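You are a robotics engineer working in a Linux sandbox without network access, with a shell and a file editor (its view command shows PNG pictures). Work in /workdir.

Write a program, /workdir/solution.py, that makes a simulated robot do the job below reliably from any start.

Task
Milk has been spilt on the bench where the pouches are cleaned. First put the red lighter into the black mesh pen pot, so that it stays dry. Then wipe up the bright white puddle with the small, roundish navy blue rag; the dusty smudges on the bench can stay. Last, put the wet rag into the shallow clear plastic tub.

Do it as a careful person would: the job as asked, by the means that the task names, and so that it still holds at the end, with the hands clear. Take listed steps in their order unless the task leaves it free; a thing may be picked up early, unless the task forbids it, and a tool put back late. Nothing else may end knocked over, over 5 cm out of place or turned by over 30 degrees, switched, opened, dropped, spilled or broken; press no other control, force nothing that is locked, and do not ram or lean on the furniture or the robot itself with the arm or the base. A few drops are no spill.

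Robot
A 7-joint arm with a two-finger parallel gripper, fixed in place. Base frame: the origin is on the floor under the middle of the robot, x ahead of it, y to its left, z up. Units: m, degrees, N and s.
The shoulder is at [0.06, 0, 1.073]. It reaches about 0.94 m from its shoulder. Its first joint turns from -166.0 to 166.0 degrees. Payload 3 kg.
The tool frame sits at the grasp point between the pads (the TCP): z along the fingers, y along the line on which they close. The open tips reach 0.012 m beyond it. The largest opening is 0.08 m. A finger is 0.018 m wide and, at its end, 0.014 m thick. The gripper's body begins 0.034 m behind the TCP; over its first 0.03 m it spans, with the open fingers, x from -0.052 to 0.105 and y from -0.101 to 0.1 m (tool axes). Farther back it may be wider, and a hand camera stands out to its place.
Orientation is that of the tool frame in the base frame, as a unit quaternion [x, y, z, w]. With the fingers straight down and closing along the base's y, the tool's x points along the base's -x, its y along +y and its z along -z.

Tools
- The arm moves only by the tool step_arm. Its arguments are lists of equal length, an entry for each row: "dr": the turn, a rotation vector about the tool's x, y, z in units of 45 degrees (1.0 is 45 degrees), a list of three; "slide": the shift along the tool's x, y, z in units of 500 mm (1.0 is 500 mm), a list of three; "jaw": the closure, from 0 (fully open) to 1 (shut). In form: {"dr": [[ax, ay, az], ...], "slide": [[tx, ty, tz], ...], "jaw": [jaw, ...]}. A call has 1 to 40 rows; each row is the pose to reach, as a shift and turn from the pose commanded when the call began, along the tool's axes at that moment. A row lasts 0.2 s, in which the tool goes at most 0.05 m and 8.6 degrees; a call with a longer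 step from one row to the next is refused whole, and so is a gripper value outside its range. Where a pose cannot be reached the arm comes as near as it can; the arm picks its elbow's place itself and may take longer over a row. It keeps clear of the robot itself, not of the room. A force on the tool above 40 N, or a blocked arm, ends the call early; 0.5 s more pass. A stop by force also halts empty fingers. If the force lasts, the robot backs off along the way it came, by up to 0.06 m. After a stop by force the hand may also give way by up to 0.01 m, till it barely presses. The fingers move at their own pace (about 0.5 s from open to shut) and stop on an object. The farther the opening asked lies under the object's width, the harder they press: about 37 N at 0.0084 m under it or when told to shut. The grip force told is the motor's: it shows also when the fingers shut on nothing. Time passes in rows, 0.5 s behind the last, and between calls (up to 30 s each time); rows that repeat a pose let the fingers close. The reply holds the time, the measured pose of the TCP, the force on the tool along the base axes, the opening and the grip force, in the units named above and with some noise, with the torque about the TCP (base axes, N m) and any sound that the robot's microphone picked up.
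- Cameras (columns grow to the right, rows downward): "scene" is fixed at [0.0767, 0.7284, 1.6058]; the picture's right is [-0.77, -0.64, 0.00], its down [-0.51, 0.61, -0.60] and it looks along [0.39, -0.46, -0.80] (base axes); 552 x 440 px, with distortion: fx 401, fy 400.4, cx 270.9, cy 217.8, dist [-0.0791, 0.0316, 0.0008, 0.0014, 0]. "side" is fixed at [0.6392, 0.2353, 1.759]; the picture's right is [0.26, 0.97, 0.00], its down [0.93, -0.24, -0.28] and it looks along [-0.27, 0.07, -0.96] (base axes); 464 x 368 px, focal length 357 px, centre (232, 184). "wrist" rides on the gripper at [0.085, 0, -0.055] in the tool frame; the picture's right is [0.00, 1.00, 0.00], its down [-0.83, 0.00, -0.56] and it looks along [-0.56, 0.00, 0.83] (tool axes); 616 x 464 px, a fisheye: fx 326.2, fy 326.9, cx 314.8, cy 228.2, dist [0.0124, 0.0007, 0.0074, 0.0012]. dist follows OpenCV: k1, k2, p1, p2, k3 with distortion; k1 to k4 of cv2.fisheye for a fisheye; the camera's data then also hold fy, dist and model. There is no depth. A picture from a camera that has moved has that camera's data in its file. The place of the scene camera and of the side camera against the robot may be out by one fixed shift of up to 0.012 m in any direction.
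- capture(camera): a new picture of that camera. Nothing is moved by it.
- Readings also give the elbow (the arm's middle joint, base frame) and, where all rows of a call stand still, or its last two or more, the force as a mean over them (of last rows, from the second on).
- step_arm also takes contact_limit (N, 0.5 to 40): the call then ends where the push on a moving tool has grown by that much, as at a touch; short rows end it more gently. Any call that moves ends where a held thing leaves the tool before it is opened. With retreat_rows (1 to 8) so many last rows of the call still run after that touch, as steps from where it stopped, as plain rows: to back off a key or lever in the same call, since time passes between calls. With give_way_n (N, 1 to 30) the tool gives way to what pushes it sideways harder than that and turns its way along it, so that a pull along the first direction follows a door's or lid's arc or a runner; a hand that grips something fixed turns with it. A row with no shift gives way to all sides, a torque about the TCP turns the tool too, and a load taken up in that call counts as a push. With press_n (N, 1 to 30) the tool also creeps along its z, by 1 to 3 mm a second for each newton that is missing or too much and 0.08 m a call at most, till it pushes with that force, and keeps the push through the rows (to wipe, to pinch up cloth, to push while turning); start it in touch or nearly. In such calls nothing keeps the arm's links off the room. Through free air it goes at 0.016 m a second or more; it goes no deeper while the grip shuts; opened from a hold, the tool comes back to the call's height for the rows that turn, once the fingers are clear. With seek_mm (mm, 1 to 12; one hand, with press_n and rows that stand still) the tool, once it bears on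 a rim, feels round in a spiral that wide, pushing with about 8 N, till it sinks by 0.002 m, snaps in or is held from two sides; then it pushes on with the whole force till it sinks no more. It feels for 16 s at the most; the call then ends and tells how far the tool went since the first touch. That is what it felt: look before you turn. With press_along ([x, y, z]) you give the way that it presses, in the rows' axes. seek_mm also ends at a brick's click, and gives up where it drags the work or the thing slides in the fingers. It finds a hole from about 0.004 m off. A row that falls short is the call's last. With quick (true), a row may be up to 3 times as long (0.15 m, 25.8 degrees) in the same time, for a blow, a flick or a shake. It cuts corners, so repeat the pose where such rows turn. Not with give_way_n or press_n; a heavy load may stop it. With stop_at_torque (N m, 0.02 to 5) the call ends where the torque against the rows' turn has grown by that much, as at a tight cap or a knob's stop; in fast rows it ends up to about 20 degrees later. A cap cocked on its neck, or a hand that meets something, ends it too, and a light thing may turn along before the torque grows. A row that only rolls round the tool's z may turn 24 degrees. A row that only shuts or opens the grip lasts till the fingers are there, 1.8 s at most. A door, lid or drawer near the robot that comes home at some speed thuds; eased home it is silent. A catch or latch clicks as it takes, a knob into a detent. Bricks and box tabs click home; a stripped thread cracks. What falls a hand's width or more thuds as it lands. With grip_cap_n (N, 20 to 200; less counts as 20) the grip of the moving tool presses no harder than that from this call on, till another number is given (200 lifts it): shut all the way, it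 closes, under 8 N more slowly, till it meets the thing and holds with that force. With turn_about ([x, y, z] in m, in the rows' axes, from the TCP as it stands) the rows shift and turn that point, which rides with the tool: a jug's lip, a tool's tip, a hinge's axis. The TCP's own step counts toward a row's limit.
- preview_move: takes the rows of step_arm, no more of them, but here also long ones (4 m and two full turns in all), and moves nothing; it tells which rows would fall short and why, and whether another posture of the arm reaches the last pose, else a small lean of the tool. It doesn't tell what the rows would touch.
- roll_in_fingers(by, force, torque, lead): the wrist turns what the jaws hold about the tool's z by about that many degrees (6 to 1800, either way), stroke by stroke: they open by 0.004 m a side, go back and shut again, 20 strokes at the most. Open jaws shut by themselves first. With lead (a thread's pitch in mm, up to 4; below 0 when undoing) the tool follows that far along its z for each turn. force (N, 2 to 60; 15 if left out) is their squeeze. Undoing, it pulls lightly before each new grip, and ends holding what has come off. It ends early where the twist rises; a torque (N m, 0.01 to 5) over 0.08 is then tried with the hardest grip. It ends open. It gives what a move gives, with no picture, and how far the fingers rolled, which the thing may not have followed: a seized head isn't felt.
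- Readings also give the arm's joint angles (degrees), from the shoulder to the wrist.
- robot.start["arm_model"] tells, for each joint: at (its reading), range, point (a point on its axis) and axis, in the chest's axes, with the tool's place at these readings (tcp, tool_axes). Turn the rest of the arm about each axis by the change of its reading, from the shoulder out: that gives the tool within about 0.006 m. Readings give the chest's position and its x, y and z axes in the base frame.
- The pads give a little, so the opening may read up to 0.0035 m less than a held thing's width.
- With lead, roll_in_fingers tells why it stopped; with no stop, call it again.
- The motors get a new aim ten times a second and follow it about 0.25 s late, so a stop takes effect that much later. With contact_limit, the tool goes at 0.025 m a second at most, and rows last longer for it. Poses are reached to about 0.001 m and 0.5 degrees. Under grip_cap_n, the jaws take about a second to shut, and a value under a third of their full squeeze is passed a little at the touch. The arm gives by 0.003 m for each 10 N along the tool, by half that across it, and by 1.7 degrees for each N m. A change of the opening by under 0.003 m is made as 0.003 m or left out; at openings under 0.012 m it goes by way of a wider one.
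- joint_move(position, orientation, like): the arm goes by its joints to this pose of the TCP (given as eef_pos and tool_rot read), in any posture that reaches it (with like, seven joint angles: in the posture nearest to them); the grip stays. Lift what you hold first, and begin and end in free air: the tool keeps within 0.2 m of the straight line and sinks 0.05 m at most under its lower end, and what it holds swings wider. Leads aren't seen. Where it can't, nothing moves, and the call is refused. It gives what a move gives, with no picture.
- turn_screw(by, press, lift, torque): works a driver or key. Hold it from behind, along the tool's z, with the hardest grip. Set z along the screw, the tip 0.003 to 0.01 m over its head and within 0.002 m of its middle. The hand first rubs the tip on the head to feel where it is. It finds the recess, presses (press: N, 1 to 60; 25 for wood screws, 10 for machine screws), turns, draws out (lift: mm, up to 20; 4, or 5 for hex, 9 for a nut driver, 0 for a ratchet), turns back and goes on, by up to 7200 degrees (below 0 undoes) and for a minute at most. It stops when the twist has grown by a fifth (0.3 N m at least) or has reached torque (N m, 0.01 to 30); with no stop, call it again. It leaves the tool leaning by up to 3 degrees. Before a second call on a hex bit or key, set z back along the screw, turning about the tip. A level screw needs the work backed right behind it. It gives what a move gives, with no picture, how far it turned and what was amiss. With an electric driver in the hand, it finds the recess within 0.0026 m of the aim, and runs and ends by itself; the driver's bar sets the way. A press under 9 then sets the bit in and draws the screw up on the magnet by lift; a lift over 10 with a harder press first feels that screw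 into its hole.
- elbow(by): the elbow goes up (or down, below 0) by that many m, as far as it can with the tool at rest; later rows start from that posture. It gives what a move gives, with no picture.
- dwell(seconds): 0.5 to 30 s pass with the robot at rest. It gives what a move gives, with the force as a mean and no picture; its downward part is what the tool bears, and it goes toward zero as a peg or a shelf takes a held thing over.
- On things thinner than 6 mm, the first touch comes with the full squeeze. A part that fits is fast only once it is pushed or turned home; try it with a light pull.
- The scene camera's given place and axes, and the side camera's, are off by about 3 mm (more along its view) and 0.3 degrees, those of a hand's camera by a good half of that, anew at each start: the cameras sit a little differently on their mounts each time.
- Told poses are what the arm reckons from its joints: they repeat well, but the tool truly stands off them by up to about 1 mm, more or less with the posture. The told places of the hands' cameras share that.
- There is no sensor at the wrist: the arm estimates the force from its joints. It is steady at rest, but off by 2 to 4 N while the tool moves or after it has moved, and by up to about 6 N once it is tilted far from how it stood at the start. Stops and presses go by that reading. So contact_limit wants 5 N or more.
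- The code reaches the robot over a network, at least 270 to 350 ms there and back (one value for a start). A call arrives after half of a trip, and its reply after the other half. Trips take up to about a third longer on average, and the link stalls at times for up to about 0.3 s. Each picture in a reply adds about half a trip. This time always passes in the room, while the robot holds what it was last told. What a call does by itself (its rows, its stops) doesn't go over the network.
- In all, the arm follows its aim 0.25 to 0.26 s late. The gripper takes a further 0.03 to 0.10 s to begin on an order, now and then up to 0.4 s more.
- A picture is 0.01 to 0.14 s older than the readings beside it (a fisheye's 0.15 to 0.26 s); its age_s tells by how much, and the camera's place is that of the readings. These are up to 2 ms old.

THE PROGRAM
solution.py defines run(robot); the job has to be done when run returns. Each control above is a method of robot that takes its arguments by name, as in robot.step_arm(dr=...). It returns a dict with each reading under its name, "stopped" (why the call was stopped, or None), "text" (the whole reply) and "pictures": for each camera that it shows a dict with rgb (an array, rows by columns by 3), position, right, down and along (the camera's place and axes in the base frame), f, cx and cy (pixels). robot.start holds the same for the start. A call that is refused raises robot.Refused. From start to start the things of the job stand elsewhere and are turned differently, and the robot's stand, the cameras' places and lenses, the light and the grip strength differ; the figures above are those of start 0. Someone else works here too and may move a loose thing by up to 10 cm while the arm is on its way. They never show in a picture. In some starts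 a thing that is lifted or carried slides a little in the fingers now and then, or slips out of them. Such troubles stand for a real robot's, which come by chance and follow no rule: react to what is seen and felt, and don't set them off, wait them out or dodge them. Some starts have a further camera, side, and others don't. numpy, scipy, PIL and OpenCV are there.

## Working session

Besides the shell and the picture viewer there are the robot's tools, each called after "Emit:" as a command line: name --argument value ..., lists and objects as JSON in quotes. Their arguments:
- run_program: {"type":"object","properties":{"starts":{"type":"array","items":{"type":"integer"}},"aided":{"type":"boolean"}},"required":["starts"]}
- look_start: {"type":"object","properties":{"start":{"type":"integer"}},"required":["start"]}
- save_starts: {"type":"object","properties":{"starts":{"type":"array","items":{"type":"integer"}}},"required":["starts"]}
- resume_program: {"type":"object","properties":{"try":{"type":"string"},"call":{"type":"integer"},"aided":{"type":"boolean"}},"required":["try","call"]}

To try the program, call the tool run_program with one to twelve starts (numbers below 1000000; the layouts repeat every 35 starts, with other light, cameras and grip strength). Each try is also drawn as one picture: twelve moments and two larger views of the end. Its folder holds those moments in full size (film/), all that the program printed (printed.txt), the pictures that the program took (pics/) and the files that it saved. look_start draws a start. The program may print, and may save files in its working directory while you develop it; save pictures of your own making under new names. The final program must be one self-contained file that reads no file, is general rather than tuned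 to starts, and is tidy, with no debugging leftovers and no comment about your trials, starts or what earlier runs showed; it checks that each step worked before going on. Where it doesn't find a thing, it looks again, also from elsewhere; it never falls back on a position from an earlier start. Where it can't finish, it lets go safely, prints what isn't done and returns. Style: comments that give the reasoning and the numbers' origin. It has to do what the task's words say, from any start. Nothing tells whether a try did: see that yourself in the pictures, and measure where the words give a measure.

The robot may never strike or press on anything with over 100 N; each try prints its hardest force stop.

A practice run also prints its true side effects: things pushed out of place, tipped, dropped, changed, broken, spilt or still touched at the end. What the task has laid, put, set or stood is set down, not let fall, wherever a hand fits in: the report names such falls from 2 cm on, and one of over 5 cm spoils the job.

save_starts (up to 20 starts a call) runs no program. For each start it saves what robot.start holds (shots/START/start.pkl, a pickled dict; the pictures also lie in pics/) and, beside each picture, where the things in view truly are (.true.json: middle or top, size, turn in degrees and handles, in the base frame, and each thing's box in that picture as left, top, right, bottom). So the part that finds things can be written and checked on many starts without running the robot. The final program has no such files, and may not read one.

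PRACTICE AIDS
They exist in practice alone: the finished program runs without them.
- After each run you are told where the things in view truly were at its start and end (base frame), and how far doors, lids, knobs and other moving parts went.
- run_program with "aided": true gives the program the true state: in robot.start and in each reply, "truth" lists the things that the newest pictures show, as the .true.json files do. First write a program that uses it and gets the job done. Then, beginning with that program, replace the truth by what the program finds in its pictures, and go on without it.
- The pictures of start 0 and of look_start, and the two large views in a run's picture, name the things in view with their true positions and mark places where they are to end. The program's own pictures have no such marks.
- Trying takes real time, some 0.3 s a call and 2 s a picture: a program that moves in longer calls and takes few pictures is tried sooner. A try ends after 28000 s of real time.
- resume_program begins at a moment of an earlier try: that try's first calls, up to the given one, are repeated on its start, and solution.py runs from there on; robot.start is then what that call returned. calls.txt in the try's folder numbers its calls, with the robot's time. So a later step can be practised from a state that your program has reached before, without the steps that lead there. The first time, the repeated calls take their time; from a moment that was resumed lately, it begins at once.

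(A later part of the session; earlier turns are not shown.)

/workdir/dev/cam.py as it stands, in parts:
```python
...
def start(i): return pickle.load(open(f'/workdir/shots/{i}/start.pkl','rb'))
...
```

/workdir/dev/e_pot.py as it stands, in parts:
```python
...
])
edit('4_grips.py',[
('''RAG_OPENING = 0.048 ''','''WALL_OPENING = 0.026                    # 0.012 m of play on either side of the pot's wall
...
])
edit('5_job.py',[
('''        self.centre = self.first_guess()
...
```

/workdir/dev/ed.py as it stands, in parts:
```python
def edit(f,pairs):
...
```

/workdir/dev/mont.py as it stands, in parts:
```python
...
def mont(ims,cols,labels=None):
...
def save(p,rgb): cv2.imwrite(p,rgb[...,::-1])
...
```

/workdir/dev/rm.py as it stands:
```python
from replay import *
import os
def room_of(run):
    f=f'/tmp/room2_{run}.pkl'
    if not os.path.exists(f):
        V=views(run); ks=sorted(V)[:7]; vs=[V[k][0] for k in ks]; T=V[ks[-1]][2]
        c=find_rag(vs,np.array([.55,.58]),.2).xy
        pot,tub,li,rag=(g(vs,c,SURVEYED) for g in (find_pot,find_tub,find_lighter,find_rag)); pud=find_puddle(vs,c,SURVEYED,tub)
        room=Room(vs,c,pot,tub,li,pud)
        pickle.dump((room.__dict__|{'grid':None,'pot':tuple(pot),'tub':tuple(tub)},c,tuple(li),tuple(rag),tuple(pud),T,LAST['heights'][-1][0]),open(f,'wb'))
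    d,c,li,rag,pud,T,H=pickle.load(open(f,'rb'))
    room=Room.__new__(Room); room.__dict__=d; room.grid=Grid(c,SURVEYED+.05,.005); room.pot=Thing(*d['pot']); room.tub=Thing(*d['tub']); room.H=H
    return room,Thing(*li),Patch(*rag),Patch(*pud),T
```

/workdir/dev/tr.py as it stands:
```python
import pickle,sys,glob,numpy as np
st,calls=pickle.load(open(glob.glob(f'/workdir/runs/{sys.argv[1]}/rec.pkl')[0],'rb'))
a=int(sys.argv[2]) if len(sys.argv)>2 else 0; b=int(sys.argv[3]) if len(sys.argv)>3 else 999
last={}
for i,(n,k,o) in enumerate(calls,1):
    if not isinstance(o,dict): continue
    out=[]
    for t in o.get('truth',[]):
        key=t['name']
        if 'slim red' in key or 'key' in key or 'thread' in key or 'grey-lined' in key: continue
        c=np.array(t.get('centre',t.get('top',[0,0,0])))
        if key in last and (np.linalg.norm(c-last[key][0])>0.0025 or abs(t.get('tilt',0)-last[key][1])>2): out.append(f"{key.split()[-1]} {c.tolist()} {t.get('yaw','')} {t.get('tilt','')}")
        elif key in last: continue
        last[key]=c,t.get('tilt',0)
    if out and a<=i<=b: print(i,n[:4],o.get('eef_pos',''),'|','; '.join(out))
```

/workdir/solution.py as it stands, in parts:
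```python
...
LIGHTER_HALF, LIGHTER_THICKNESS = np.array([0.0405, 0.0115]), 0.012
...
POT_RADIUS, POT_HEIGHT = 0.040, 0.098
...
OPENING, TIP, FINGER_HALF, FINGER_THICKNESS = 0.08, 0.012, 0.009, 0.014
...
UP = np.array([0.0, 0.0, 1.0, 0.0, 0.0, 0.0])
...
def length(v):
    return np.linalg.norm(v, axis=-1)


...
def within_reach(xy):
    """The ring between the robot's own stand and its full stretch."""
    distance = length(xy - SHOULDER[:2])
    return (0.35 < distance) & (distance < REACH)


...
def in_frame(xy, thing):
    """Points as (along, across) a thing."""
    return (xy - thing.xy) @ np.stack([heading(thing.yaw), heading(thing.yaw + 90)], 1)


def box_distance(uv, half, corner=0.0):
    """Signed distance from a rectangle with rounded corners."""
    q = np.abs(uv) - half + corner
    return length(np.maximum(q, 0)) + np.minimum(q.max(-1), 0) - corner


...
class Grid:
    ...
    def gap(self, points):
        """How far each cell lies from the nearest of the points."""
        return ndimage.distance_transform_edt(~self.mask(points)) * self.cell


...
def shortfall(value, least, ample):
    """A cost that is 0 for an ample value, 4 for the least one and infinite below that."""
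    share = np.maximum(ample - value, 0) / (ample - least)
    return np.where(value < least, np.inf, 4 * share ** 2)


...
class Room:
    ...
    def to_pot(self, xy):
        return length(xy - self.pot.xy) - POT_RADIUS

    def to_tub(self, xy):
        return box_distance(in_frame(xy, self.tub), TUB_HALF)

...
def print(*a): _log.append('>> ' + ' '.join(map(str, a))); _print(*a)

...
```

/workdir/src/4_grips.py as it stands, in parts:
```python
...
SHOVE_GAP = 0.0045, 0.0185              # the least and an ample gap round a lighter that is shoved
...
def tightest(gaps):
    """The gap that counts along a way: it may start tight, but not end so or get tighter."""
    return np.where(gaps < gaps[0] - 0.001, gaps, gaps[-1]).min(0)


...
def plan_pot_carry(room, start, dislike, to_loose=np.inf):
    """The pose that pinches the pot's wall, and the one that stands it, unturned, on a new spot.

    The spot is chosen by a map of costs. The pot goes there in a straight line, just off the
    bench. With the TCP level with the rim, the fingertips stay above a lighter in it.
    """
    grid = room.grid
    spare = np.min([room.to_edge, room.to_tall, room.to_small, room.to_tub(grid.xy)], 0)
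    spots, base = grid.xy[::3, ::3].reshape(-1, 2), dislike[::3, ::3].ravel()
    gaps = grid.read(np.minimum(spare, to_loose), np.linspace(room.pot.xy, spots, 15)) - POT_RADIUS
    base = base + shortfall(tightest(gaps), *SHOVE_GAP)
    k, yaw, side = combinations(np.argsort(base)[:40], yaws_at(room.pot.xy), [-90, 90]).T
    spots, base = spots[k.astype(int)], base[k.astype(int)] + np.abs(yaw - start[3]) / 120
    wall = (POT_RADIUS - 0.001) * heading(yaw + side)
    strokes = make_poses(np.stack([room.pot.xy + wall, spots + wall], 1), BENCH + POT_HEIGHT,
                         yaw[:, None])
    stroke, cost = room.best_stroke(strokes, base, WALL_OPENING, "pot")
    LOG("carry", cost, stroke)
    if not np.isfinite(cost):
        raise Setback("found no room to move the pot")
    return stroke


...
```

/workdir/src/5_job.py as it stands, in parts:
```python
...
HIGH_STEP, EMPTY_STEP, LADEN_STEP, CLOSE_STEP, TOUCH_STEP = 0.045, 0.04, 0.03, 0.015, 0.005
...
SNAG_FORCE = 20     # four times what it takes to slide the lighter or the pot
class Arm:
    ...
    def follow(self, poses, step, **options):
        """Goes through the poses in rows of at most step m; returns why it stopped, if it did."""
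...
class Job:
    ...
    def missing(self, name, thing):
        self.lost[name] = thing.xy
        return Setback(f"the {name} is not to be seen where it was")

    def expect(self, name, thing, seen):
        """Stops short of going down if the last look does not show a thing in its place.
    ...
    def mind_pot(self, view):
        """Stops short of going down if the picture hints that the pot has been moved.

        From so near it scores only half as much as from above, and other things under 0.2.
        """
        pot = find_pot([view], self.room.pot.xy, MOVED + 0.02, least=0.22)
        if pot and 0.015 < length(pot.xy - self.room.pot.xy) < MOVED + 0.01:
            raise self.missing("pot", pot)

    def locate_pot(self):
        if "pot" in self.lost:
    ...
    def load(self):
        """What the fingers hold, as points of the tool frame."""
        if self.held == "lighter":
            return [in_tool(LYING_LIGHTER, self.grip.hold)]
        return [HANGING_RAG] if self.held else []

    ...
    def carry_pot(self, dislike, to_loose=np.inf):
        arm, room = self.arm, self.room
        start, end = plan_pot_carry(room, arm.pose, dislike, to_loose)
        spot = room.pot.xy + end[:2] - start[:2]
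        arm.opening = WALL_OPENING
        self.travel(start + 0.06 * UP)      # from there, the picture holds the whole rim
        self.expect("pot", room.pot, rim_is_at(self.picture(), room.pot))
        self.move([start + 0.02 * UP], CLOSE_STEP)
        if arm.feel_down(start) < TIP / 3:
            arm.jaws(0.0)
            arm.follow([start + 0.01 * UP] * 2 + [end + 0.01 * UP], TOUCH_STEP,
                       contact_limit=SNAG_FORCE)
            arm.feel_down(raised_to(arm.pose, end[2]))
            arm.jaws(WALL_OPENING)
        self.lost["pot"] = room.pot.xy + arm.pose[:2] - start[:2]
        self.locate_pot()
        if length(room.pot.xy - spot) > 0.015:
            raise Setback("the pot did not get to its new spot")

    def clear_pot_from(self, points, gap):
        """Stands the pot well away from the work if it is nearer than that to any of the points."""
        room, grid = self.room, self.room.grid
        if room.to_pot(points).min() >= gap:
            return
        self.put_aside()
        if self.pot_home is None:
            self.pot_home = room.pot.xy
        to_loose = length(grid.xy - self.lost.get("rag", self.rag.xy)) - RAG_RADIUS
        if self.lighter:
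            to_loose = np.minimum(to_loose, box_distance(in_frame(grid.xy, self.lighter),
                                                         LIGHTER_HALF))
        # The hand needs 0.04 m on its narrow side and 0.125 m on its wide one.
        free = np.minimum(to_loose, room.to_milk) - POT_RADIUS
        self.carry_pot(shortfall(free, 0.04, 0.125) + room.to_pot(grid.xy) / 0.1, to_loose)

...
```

View /workdir/runs/029_start27/film.png

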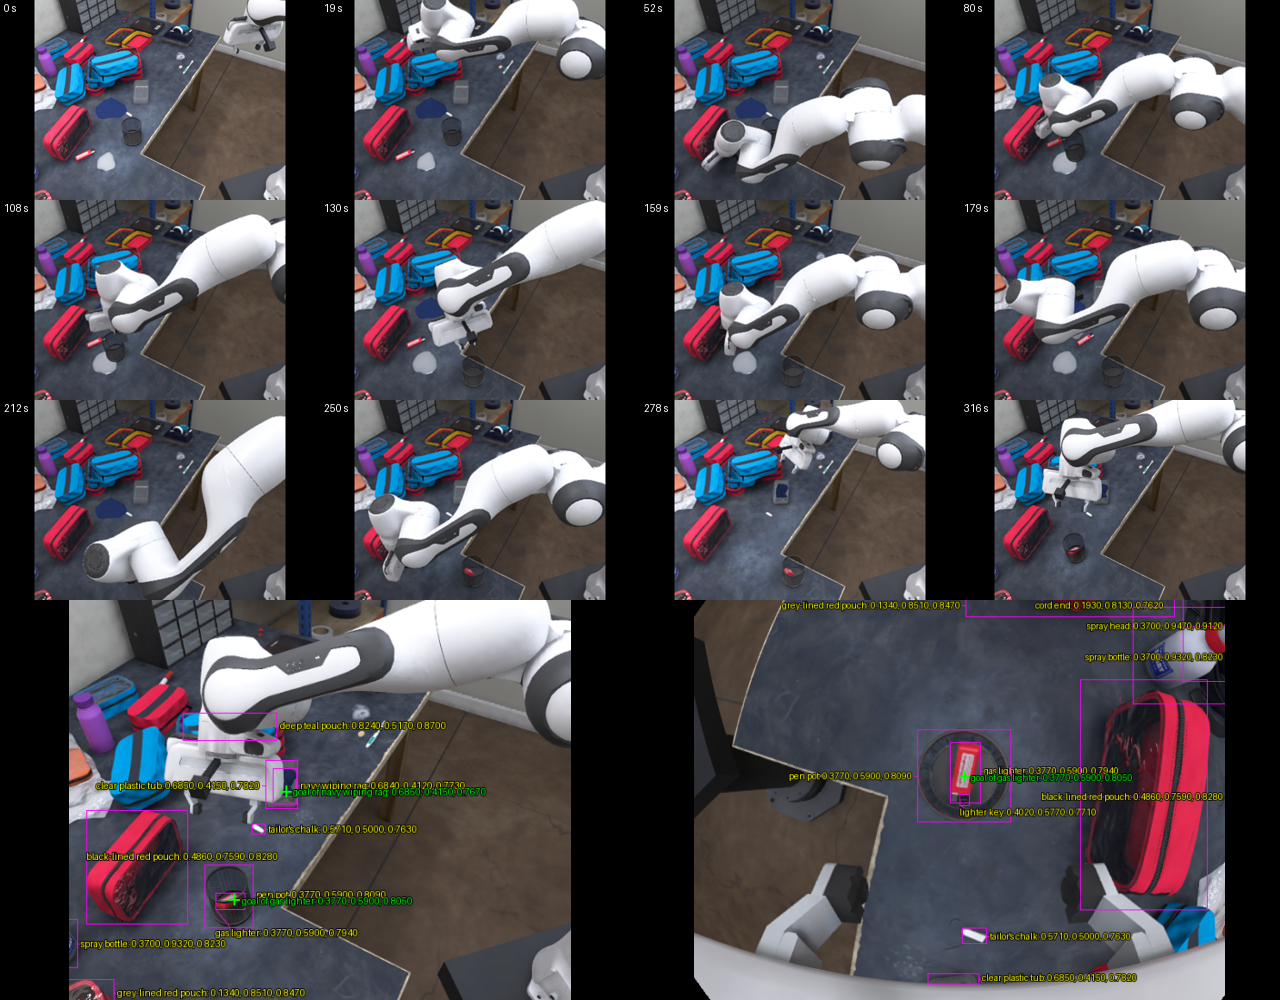

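```bash
cd /workdir/dev; cat > e_tmp.py <<'EOF'
from ed import edit
edit('4_grips.py',[
('''    spare = np.min([room.to_edge, room.to_tall, room.to_small, room.to_tub(grid.xy)], 0)
    spots, base''','''    spare = np.min([room.to_edge - 0.03, room.to_tall, room.to_small, room.to_tub(grid.xy)], 0)
    spots, base'''),
('''    base = base + shortfall(tightest(gaps), *SHOVE_GAP)
    k, yaw''','''    base = np.where(within_reach(spots), base + shortfall(tightest(gaps), *SHOVE_GAP), np.inf)
    k, yaw'''),
])
edit('5_job.py',[
('''            raise self.missing("pot", pot)

    def locate_pot''','''            self.expect("pot", pot, False)

    def locate_pot'''),
('''            arm.follow([start + 0.01 * UP] * 2 + [end + 0.01 * UP], TOUCH_STEP,
                       contact_limit=SNAG_FORCE)
''','''            # Lifted by more than the tips reach in, it is not dragged along if it slips out.
            arm.follow(np.array([start, start, end]) + (TIP + 0.002) * UP, TOUCH_STEP,
                       contact_limit=SNAG_FORCE)
'''),
('''        free = np.minimum(to_loose, room.to_milk) - POT_RADIUS
''','''        free = np.min([to_loose, room.to_milk, room.to_tall], 0) - POT_RADIUS
'''),
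])
EOF
python e_tmp.py
cat > faults_pot.py <<'EOF'

# practice only: I shift the pot myself towards the work and let the job forget that
_run2 = run
def run(robot):
    rng = np.random.default_rng(int(np.asarray(robot.start['pictures']['wrist']['rgb']).sum()))
    when = rng.choice(['survey', 'survey', 'stow_lighter']); step = getattr(Job, when)
    def step2(s):
        step(s)
        room, grid = s.room, s.room.grid; old = room.pot
        aim = s.puddle.xy if not s.lighter or rng.random() < 0.6 else s.lighter.xy
        loose = grid.gap(s.rag.points)
        if s.lighter: loose = np.minimum(loose, box_distance(in_frame(grid.xy, s.lighter), LIGHTER_HALF))
        want = np.abs(length(grid.xy - aim) - rng.uniform(0.05, 0.11)) / 0.005 + np.where(length(grid.xy - old.xy) < 0.1, 0, np.inf)
        s.carry_pot(want, loose)
        print('FAULT', when, (room.pot.xy - old.xy).round(3), 'now', room.pot.xy.round(3), 'to milk', room.to_pot(s.puddle.points).min().round(3), 'to lighter', s.lighter and room.to_pot(s.lighter.xy).round(3))
        room.pot = old; s.lost['pot'] = old.xy
    setattr(Job, when, step2)
    _run2(robot)
EOF
cd ..; python build.py; cat dev/faults_pot.py >> solution.py
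cd dev; python - <<'EOF'
import pickle,numpy as np
L=pickle.load(open('layouts.pkl','rb')); print(type(L), list(L)[:3] if isinstance(L,dict) else L[0])
EOF
python - <<'EOF'
import glob,json,numpy as np
for s in range(32):
    T={}
    for f in glob.glob(f'/workdir/shots/{s}/**/*.true.json',recursive=True):
        d=json.load(open(f)); d=d if isinstance(d,list) else d.get('things',d)
        for t in d: T[t['name']]=t
    if 'pen pot' in T and 'navy wiping rag' in T and 'gas lighter' in T:
        g=lambda n: np.array(T[n].get('centre',T[n].get('middle'))[:2])
        p=g('navy wiping rag')+[-.278,.056]
        print(s,'pot-puddle %.3f pot-lighter %.3f'%(np.linalg.norm(g('pen pot')-p),np.linalg.norm(g('pen pot')-g('gas lighter'))),end=' | ')
EOF
```

```text
1828 lines
<class 'dict'> [20, 21, 22]
0 pot-puddle 0.318 pot-lighter 0.222 | 1 pot-puddle 0.224 pot-lighter 0.209 | 2 pot-puddle 0.272 pot-lighter 0.171 | 3 pot-puddle 0.339 pot-lighter 0.177 | 4 pot-puddle 0.338 pot-lighter 0.207 | 5 pot-puddle 0.297 pot-lighter 0.273 | 6 pot-puddle 0.286 pot-lighter 0.158 | 7 pot-puddle 0.470 pot-lighter 0.320 | 8 pot-puddle 0.498 pot-lighter 0.406 | 9 pot-puddle 0.228 pot-lighter 0.151 | 10 pot-puddle 0.298 pot-lighter 0.210 | 11 pot-puddle 0.202 pot-lighter 0.158 | 12 pot-puddle 0.323 pot-lighter 0.206 | 13 pot-puddle 0.441 pot-lighter 0.365 | 14 pot-puddle 0.270 pot-lighter 0.177 | 15 pot-puddle 0.420 pot-lighter 0.315 | 16 pot-puddle 0.324 pot-lighter 0.272 | 17 pot-puddle 0.292 pot-lighter 0.179 | 18 pot-puddle 0.240 pot-lighter 0.134 | 19 pot-puddle 0.348 pot-lighter 0.253 | 
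```

Emit:
run_program --starts '[24,27,11,18,9,59,62,46]' --aided true

```text
start 24: the program ran to its end; ended at 239 s after 97 calls; force stops 0; side effects: pen pot was pushed out of place; picture: runs/030_start24/film.png
truly, at the start (base frame, m): gas lighter middle [0.433, 0.665, 0.766], turned -118.0 degrees; pen pot middle [0.354, 0.577, 0.809], turned -6.0 degrees; navy wiping rag middle [0.56, 0.649, 0.761], its own corners [[0.496, 0.612, 0.761], [0.539, 0.574, 0.761], [0.638, 0.638, 0.761], [0.559, 0.724, 0.761]], 100% lying open; clear plastic tub middle [0.629, 0.48, 0.782], turned -59.0 degrees
truly, at the end (base frame, m): gas lighter middle [0.295, 0.659, 0.796], turned 32.0 degrees; pen pot middle [0.295, 0.657, 0.809], turned 0.0 degrees; navy wiping rag middle [0.636, 0.482, 0.776], its own corners [[0.594, 0.482, 0.777], [0.611, 0.444, 0.775], [0.681, 0.461, 0.813], [0.627, 0.541, 0.767]], 47% lying open; clear plastic tub middle [0.629, 0.48, 0.782], turned -59.0 degrees; lighter key middle [0.276, 0.64, 0.771], slid to -0.0 (shut 0.0, open 0.005); black-lined red pouch middle [0.415, 0.829, 0.828]; spray head middle [0.299, 1.018, 0.912], turned 93.0 degrees; cord end middle [0.123, 0.884, 0.762], turned 22.0 degrees; grey-lined red pouch middle [0.063, 0.921, 0.847]; tailor's chalk middle [0.5, 0.571, 0.763], turned 35.0 degrees; spray bottle middle [0.3, 1.003, 0.823], turned 93.0 degrees; grey-lined red pouch middle [0.064, 0.936, 0.79]
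truly, parts that move: lighter key slides from 0 (shut) to 5 (open) mm: -0 at the start, -0 to -0 on the way, -0 at the end; spray trigger turns from 0 (shut) to 20 (open) degrees: -0 at the start, -0 to -0 on the way, -0 at the end
FAULT survey [-0.057  0.077] now [0.296 0.653] to milk -0.027 to lighter 0.096
the lighter is not in the fingers; trying again
The lighter is in the pot, the milk is wiped up and the rag is in the tub.

start 27: the program ran to its end; ended at 322 s after 133 calls; force stops 0; side effects: pen pot was pushed out of place; picture: runs/030_start27/film.png
truly, at the start (base frame, m): gas lighter middle [0.406, 0.714, 0.766], turned 106.0 degrees; pen pot middle [0.436, 0.508, 0.809], turned 2.0 degrees; navy wiping rag middle [0.631, 0.578, 0.761], its own corners [[0.566, 0.542, 0.761], [0.61, 0.504, 0.761], [0.709, 0.567, 0.761], [0.63, 0.654, 0.761]], 100% lying open; clear plastic tub middle [0.685, 0.415, 0.782], turned 164.0 degrees
truly, at the end (base frame, m): gas lighter middle [0.393, 0.595, 0.804], turned 62.0 degrees; pen pot middle [0.39, 0.59, 0.809], turned 1.0 degrees; navy wiping rag middle [0.679, 0.417, 0.775], its own corners [[0.635, 0.447, 0.789], [0.635, 0.417, 0.765], [0.676, 0.383, 0.765], [0.702, 0.426, 0.765]], 39% lying open; clear plastic tub middle [0.685, 0.415, 0.782], turned 164.0 degrees; black-lined red pouch middle [0.486, 0.759, 0.828]; tailor's chalk middle [0.571, 0.5, 0.763], turned 35.0 degrees; spray head middle [0.37, 0.947, 0.912], turned 93.0 degrees; spray bottle middle [0.37, 0.932, 0.823], turned 93.0 degrees; deep teal pouch middle [0.824, 0.517, 0.87]; cord end middle [0.193, 0.813, 0.762], turned 22.0 degrees; grey-lined red pouch middle [0.134, 0.851, 0.847]
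truly, parts that move: lighter key slides from 0 (shut) to 5 (open) mm: -0 at the start, -0 to -0 on the way, -0 at the end; spray trigger turns from 0 (shut) to 20 (open) degrees: -0 at the start, -0 to -0 on the way, -0 at the end
FAULT survey [-0.044  0.082] now [0.393 0.589] to milk -0.018 to lighter 0.085
The lighter is in the pot, the milk is wiped up and the rag is in the tub.

start 11: the program ran to its end; ended at 313 s after 128 calls; force stops 0; side effects: pen pot was pushed out of place; picture: runs/030_start11/film.png
truly, at the start (base frame, m): gas lighter middle [0.449, 0.609, 0.766], turned 7.0 degrees; pen pot middle [0.454, 0.451, 0.809], turned -122.0 degrees; navy wiping rag middle [0.595, 0.543, 0.761], its own corners [[0.531, 0.507, 0.761], [0.574, 0.469, 0.761], [0.673, 0.532, 0.761], [0.594, 0.618, 0.761]], 100% lying open; clear plastic tub middle [0.615, 0.316, 0.782], turned 5.0 degrees
truly, at the end (base frame, m): gas lighter middle [0.399, 0.528, 0.802], turned 114.0 degrees; pen pot middle [0.4, 0.519, 0.809], turned -126.0 degrees; navy wiping rag middle [0.612, 0.316, 0.773], its own corners [[0.555, 0.297, 0.765], [0.573, 0.305, 0.765], [0.677, 0.306, 0.765], [0.624, 0.307, 0.766]], 36% lying open; clear plastic tub middle [0.615, 0.316, 0.782], turned 5.0 degrees; tailor's chalk middle [0.535, 0.465, 0.763], turned 35.0 degrees; black-lined red pouch middle [0.45, 0.723, 0.828]; deep teal pouch middle [0.789, 0.481, 0.87]; spray head middle [0.334, 0.912, 0.912], turned 93.0 degrees; shallow teal pouch middle [0.826, 0.556, 0.82]; narrow teal pouch middle [0.778, 0.718, 0.81]; slim red pouch middle [0.816, 0.585, 0.778]
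truly, parts that move: lighter key slides from 0 (shut) to 5 (open) mm: -0 at the start, -0 to -0 on the way, -0 at the end; spray trigger turns from 0 (shut) to 20 (open) degrees: -0 at the start, -0 to -0 on the way, -0 at the end
FAULT survey [-0.053  0.071] now [0.401 0.523] to milk 0.033 to lighter 0.059
found no room for the hand at the lighter; trying again
some milk is left; trying again
some milk is left; trying again
The lighter is in the pot, the milk is wiped up and the rag is in the tub.

start 18: the program ran to its end; ended at 188 s after 72 calls; force stops 0; side effects: pen pot was pushed out of place; picture: runs/030_start18/film.png
truly, at the start (base frame, m): gas lighter middle [0.386, 0.516, 0.766], turned 137.0 degrees; pen pot middle [0.449, 0.398, 0.809], turned 142.0 degrees; navy wiping rag middle [0.595, 0.543, 0.761], its own corners [[0.531, 0.507, 0.761], [0.574, 0.469, 0.761], [0.673, 0.532, 0.761], [0.594, 0.618, 0.761]], 100% lying open; clear plastic tub middle [0.713, 0.322, 0.782], turned 106.0 degrees
truly, at the end (base frame, m): gas lighter middle [0.48, 0.5, 0.804], turned 83.0 degrees; pen pot middle [0.478, 0.491, 0.809], turned 144.0 degrees; navy wiping rag middle [0.716, 0.326, 0.778], its own corners [[0.685, 0.297, 0.795], [0.7, 0.267, 0.792], [0.75, 0.304, 0.767], [0.723, 0.388, 0.789]], 39% lying open; clear plastic tub middle [0.713, 0.322, 0.782], turned 106.0 degrees; deep teal pouch middle [0.789, 0.481, 0.87]; slim red pouch middle [0.883, 0.4, 0.818]; tailor's chalk middle [0.535, 0.465, 0.763], turned 35.0 degrees; slim red pouch middle [0.884, 0.4, 0.779]; shallow teal pouch middle [0.826, 0.556, 0.82]; slim red pouch middle [0.816, 0.585, 0.778]; wooden toggle middle [0.813, 0.106, 0.762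], turned -45.0 degrees; small toothbrush for seams middle [0.798, 0.065, 0.764], turned -45.0 degrees; narrow teal pouch middle [0.778, 0.718, 0.81]
truly, parts that move: lighter key slides from 0 (shut) to 5 (open) mm: -0 at the start, -0 to -0 on the way, -0 at the end; spray trigger turns from 0 (shut) to 20 (open) degrees: -0 at the start, -0 to -0 on the way, -0 at the end
FAULT survey [0.029 0.092] now [0.479 0.492] to milk 0.111 to lighter 0.055
The lighter is in the pot, the milk is wiped up and the rag is in the tub.

start 9: the program ran to its end; ended at 236 s after 94 calls; force stops 0; side effects: pen pot was pushed out of place; picture: runs/030_start9/film.png
truly, at the start (base frame, m): gas lighter middle [0.478, 0.543, 0.766], turned -167.0 degrees; pen pot middle [0.429, 0.4, 0.809], turned -134.0 degrees; navy wiping rag middle [0.595, 0.543, 0.761], its own corners [[0.531, 0.507, 0.761], [0.574, 0.469, 0.761], [0.673, 0.532, 0.761], [0.594, 0.618, 0.761]], 100% lying open; clear plastic tub middle [0.637, 0.38, 0.782], turned -56.0 degrees
truly, at the end (base frame, m): gas lighter middle [0.457, 0.474, 0.794], turned -178.0 degrees; pen pot middle [0.457, 0.473, 0.809], turned -134.0 degrees; navy wiping rag middle [0.642, 0.381, 0.776], its own corners [[0.612, 0.431, 0.775], [0.583, 0.406, 0.78], [0.662, 0.372, 0.765], [0.673, 0.387, 0.795]], 41% lying open; clear plastic tub middle [0.637, 0.38, 0.782], turned -56.0 degrees; deep teal pouch middle [0.789, 0.481, 0.87]; tailor's chalk middle [0.535, 0.465, 0.763], turned 35.0 degrees; slim red pouch middle [0.883, 0.4, 0.818]; lighter key middle [0.484, 0.481, 0.771], slid to -0.0 (shut 0.0, open 0.005); slim red pouch middle [0.884, 0.4, 0.779]; shallow teal pouch middle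 [0.826, 0.556, 0.82]; wooden toggle middle [0.813, 0.106, 0.762], turned -45.0 degrees; slim red pouch middle [0.816, 0.585, 0.778]; small toothbrush for seams middle [0.798, 0.065, 0.764], turned -45.0 degrees; narrow teal pouch middle [0.778, 0.718, 0.81]
truly, parts that move: lighter key slides from 0 (shut) to 5 (open) mm: -0 at the start, -0 to -0 on the way, -0 at the end; spray trigger turns from 0 (shut) to 20 (open) degrees: -0 at the start, -0 to -0 on the way, -0 at the end
FAULT survey [0.028 0.073] now [0.459 0.472] to milk 0.105 to lighter 0.033
The lighter is in the pot, the milk is wiped up and the rag is in the tub.

start 59: the program ran to its end; ended at 221 s after 91 calls; force stops 0; side effects: pen pot was pushed out of place; picture: runs/030_start59/film.png
truly, at the start (base frame, m): gas lighter middle [0.433, 0.665, 0.766], turned -118.0 degrees; pen pot middle [0.354, 0.577, 0.809], turned -6.0 degrees; navy wiping rag middle [0.56, 0.649, 0.761], its own corners [[0.496, 0.612, 0.761], [0.539, 0.574, 0.761], [0.638, 0.638, 0.761], [0.559, 0.724, 0.761]], 100% lying open; clear plastic tub middle [0.629, 0.48, 0.782], turned -59.0 degrees
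truly, at the end (base frame, m): gas lighter middle [0.355, 0.645, 0.803], turned -163.0 degrees; pen pot middle [0.366, 0.647, 0.809], turned -4.0 degrees; navy wiping rag middle [0.626, 0.481, 0.776], its own corners [[0.614, 0.439, 0.805], [0.643, 0.417, 0.771], [0.653, 0.505, 0.773], [0.642, 0.524, 0.767]], 32% lying open; clear plastic tub middle [0.629, 0.48, 0.782], turned -59.0 degrees; deep teal pouch middle [0.753, 0.587, 0.87]; tailor's chalk middle [0.5, 0.571, 0.763], turned 35.0 degrees; shallow teal pouch middle [0.791, 0.661, 0.82]; slim red pouch middle [0.848, 0.505, 0.818]; slim red pouch middle [0.848, 0.505, 0.779]; slim red pouch middle [0.78, 0.69, 0.778]; narrow teal pouch middle [0.743, 0.824, 0.81]; black-lined red pouch middle [0.415, 0.829, 0.828]; wooden toggle middle [0.778, 0.212, 0.762], turned -45.0 degrees
truly, parts that move: spray trigger turns from 0 (shut) to 20 (open) degrees: -0 at the start, -0 to -0 on the way, -0 at the end; lighter key slides from 0 (shut) to 5 (open) mm: -0 at the start, -0 to -0 on the way, -0 at the end
FAULT stow_lighter [0.013 0.07 ] now [0.366 0.646] to milk 0.018 to lighter None
some milk is left; trying again
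The lighter is in the pot, the milk is wiped up and the rag is in the tub.

start 62: the program ran to its end; ended at 355 s after 148 calls; force stops 0; side effects: pen pot was pushed out of place; picture: runs/030_start62/film.png
truly, at the start (base frame, m): gas lighter middle [0.406, 0.714, 0.766], turned 106.0 degrees; pen pot middle [0.436, 0.508, 0.809], turned 2.0 degrees; navy wiping rag middle [0.631, 0.578, 0.761], its own corners [[0.566, 0.542, 0.761], [0.61, 0.504, 0.761], [0.709, 0.567, 0.761], [0.63, 0.654, 0.761]], 100% lying open; clear plastic tub middle [0.685, 0.415, 0.782], turned 164.0 degrees
truly, at the end (base frame, m): gas lighter middle [0.396, 0.581, 0.794], turned 108.0 degrees; pen pot middle [0.396, 0.581, 0.809], turned 1.0 degrees; navy wiping rag middle [0.688, 0.417, 0.773], its own corners [[0.627, 0.433, 0.776], [0.625, 0.417, 0.767], [0.724, 0.416, 0.765], [0.716, 0.427, 0.768]], 43% lying open; clear plastic tub middle [0.685, 0.415, 0.782], turned 164.0 degrees; lighter key middle [0.41, 0.557, 0.771], slid to -0.0 (shut 0.0, open 0.005); black-lined red pouch middle [0.486, 0.759, 0.828]; tailor's chalk middle [0.571, 0.5, 0.763], turned 35.0 degrees; spray head middle [0.37, 0.947, 0.912], turned 93.0 degrees; deep teal pouch middle [0.824, 0.517, 0.87]; spray bottle middle [0.37, 0.932, 0.823], turned 93.0 degrees; spray trigger middle [0.369, 0.97, 0.895], turned to -0.0 degrees (shut 0.0, open 20.0); cord end middle [0.193, 0.813, 0.762], turned 22.0 degrees; grey-lined red pouch middle [0.134, 0.851, 0.847]
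truly, parts that move: lighter key slides from 0 (shut) to 5 (open) mm: -0 at the start, -0 to -0 on the way, -0 at the end; spray trigger turns from 0 (shut) to 20 (open) degrees: -0 at the start, -0 to -0 on the way, -0 at the end
the pot did not get to its new spot; trying again
FAULT stow_lighter [-0.033  0.028] now [0.393 0.582] to milk -0.01 to lighter None
The lighter is in the pot, the milk is wiped up and the rag is in the tub.

start 46: the program ran to its end; ended at 290 s after 113 calls; force stops 0; side effects: pen pot was pushed out of place; picture: runs/030_start46/film.png
truly, at the start (base frame, m): gas lighter middle [0.449, 0.609, 0.766], turned 7.0 degrees; pen pot middle [0.454, 0.451, 0.809], turned -122.0 degrees; navy wiping rag middle [0.595, 0.543, 0.761], its own corners [[0.531, 0.506, 0.761], [0.574, 0.468, 0.761], [0.673, 0.532, 0.761], [0.594, 0.618, 0.761]], 100% lying open; clear plastic tub middle [0.615, 0.315, 0.782], turned 5.0 degrees
truly, at the end (base frame, m): gas lighter middle [0.391, 0.53, 0.803], turned 113.0 degrees; pen pot middle [0.392, 0.519, 0.809], turned -121.0 degrees; navy wiping rag middle [0.612, 0.321, 0.77], its own corners [[0.553, 0.327, 0.765], [0.579, 0.282, 0.766], [0.675, 0.33, 0.782], [0.641, 0.325, 0.765]], 45% lying open; clear plastic tub middle [0.615, 0.315, 0.782], turned 5.0 degrees; deep teal pouch middle [0.789, 0.481, 0.87]; slim red pouch middle [0.884, 0.399, 0.818]; tailor's chalk middle [0.535, 0.465, 0.763], turned 35.0 degrees; slim red pouch middle [0.884, 0.399, 0.779]; wooden toggle middle [0.813, 0.106, 0.762], turned -45.0 degrees; small toothbrush for seams middle [0.798, 0.064, 0.764], turned -45.0 degrees; shallow teal pouch middle [0.826, 0.555, 0.82];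 slim red pouch middle [0.816, 0.584, 0.778]; lighter key middle [0.403, 0.518, 0.771], slid to -0.0 (shut 0.0, open 0.005)
truly, parts that move: lighter key slides from 0 (shut) to 5 (open) mm: -0 at the start, -0 to -0 on the way, -0 at the end; spray trigger turns from 0 (shut) to 20 (open) degrees: -0 at the start, -0 to -0 on the way, -0 at the end
FAULT survey [-0.061  0.068] now [0.392 0.517] to milk 0.03 to lighter 0.066
some milk is left; trying again
The lighter is in the pot, the milk is wiped up and the rag is in the tub.
```

```bash
cd /workdir/dev; python audit.py 030; for s in 24 27 11 18 9 59 62 46; do echo "== $s"; python tr.py 030_start$s | grep pot | sed 's/step \[[^]]*\] |//; s/lighter \[[^;]*;//' | tr '\n' ' ' | cut -c1-600; echo; done; grep -B14 'did not get' ../runs/030_start62/log.txt | grep -v 'route\|cheapest' | cut -c1-200
python - <<'EOF'
from replay import *
ims=[];names=[]
for s in (24,27,11,18,9,59,62,46):
    fs=sorted(glob.glob(f'/workdir/runs/030_start{s}/film/*.png'))
    for f in fs[-2:]:
        im=cv2.imread(f)[...,::-1]; h,w=im.shape[:2]; ims.append(np.ascontiguousarray(im[h//3:,:w*2//3])); names.append(f'{s} {f[-11:-4]}')
m=mont(ims,4,names); save('/workdir/dev/a.png',m); print(m.shape)
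EOF
```

```text
030_start11  17:fing-pot 8  18:fing-pot 0  20:fing-pot 0  36:fing-pot 0
030_start18  17:fing-pot 8  18:fing-pot 0  20:fing-pot 0
030_start24  20:fing-pot 0  33:fing-pot 8  34:fing-pot 0  36:fing-pot 0  54:fing-pot 0  89:fing-pot 0  90:fing-pot 1
030_start27  17:fing-pot 8  18:fing-pot 0  20:fing-pot 0  33:fing-pot 8  34:fing-pot 0  36:fing-pot 0  37:fing-pot 1  125:fing-pot 0
030_start46  17:fing-pot 8  18:fing-pot 0  20:fing-pot 0  31:hand-pot 6  33:hand-pot 6  34:hand-pot 6  36:hand-hull 2  36:hand-pot 6  37:hand-hull 2  37:hand-pot 8  38:hand-hull 6  41:hand-pot 2  43:hand-hull 6  43:hand-pot 2  44:hand-hull 5  44:hand-pot 1  46:hand-hull 7  46:hand-pot 1  47:hand-pot 3  58:hand-hull 8  98:hand-hull -1  98:hand-pot 5  99:hand-hull -1  99:hand-pot 8  100:hand-hull 3
030_start59  48:fing-pot 0
030_start62  66:fing-pot 8  67:fing-pot 0  69:fing-pot 0  81:fing-pot 8  82:fing-pot 0  84:fing-pot 0  97:fing-pot 8  98:fing-pot 0  100:fing-pot 0  101:fing-pot 2  140:fing-pot 0
030_start9  17:fing-pot 8  18:fing-pot 0  20:fing-pot 0  36:hand-hull 7  36:hand-pot 6  37:hand-hull 7  37:hand-pot 5  43:hand-pot 5  44:hand-pot 5  46:hand-pot 5  47:hand-pot 5
== 24
20  pot [0.296, 0.654, 0.821] -4.0 1 21  pot [0.296, 0.655, 0.809] -4.0 1 35  pot [0.297, 0.652, 0.809] 0.0 0 36  pot [0.126, 0.611, 0.822] 0.0 0 37  pot [0.116, 0.611, 0.823] -1.0 0 38  pot [0.116, 0.611, 0.809] 0.0 0 89   pot [0.286, 0.655, 0.822] 0.0 0 90   pot [0.295, 0.658, 0.822] 0.0 0 91   pot [0.295, 0.657, 0.809] 0.0 0 

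== 27
20  pot [0.391, 0.59, 0.822] 3.0 1 21  pot [0.391, 0.59, 0.81] 3.0 1 36  pot [0.219, 0.537, 0.823] 1.0 0 37  pot [0.197, 0.529, 0.824] 1.0 1 38  pot [0.197, 0.529, 0.809] 1.0 0 125   pot [0.367, 0.581, 0.823] 0.0 1 126   pot [0.391, 0.59, 0.822] 0.0 0 127   pot [0.39, 0.59, 0.809] 1.0 0 

== 11
19  pot [0.453, 0.454, 0.809] -122.0 0 20  pot [0.4, 0.521, 0.823] -122.0 0 21  pot [0.4, 0.522, 0.809] -122.0 0 36  pot [0.416, 0.489, 0.823] -126.0 0 37  pot [0.416, 0.489, 0.809] -126.0 0 121   pot [0.4, 0.519, 0.822] -126.0 0 122   pot [0.4, 0.519, 0.809] -126.0 0 

== 18
19  pot [0.45, 0.401, 0.809] 145.0 0 20  pot [0.479, 0.491, 0.822] 144.0 0 21  pot [0.478, 0.491, 0.809] 144.0 0 

== 9
19  pot [0.431, 0.398, 0.809] -135.0 0 20  pot [0.457, 0.473, 0.822] -134.0 0 21  pot [0.457, 0.473, 0.809] -134.0 0 

== 59
47   pot [0.352, 0.575, 0.809] -3.0 0 48   pot [0.366, 0.647, 0.822] -4.0 0 49   pot [0.366, 0.647, 0.809] -4.0 0 

== 62
69   pot [0.426, 0.553, 0.809] 4.0 0 84   pot [0.394, 0.582, 0.823] 5.0 0 85   pot [0.394, 0.583, 0.809] 5.0 0 99   pot [0.392, 0.581, 0.809] 3.0 0 100   pot [0.217, 0.544, 0.823] 4.0 1 101   pot [0.184, 0.537, 0.823] 3.0 0 102   pot [0.184, 0.537, 0.809] 3.0 0 140   pot [0.358, 0.572, 0.823] 2.0 0 141   pot [0.396, 0.581, 0.823] 2.0 0 142   pot [0.396, 0.581, 0.809] 2.0 0 

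== 46
20  pot [0.393, 0.519, 0.822] -120.0 0 21  pot [0.393, 0.519, 0.809] -120.0 0 

66 step_ 3  t163.5 p[0.3992, 0.4919, 0.8781] F[0.9, 2.3, 0.8] w0.0257/0.1 q[36, 25, 20, 117, -13, 40, -49]  
67 step_ 5 {'contact_limit': 6} t165.4 p[0.3998, 0.4923, 0.8585] F[-1.0, 1.9, 0.9] w0.0257/0.0 q[36, 27, 20, 117, -14, 38, -48]  
68 step_ 3  t167.0 p[0.3999, 0.4923, 0.8582] F[-0.8, 2.2, 0.2] w0.0038/39.6 q[36, 28, 20, 117, -14, 38, -49]  
69 step_ 20 {'contact_limit': 20} t170.9 p[0.3916, 0.5486, 0.8722] F[0.7, 0.0, -0.7] w0.0/30.6 q[42, 32, 18, 106, -14, 44, -45] stopped in row 17: the held thing left the tool; the commanded pose is n
70 step_ 3 {'contact_limit': 6} t172.3 p[0.3917, 0.5487, 0.8702] F[-0.7, 0.5, -0.1] w0.0/30.9 q[42, 32, 18, 106, -15, 44, -45] stopped in row 2: the force on the tool changed by as much as was asked; 
71 step_ 3 {'contact_limit': 6} t173.6 p[0.3918, 0.549, 0.8702] F[0.1, 1.2, 0.8] w0.0/30.9 q[42, 32, 18, 106, -15, 44, -45] stopped in row 2: the force on the tool changed by as much as was asked; the
72 step_ 3  t175.2 p[0.3918, 0.549, 0.8701] F[0.3, 1.6, -0.4] w0.0259/0.0 q[42, 32, 18, 106, -15, 44, -45]  
73 step_ 2  t176.6 p[0.3916, 0.5481, 0.8882] F[0.1, 1.3, -0.1] w0.0259/0.2 q[41, 30, 19, 106, -14, 46, -46]  
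74 step_ 10  t179.6 p[0.407, 0.6061, 0.9293] F[1.3, -0.2, -0.1] w0.0259/0.1 q[60, 50, 11, 64, -30, 89, -42]  
75 step_ 1  t181.0 p[0.4069, 0.6062, 0.9294] F[1.3, -0.2, -0.1] w0.0799/0.0 q[60, 50, 11, 64, -30, 89, -42]  
76 capture {'camera': 'wrist'}
   pot Thing(xy=array([0.4256, 0.5541]), yaw=0.0) 0.8513190150260925
>> the pot did not get to its new spot; trying again
(1068, 1704, 3)
```

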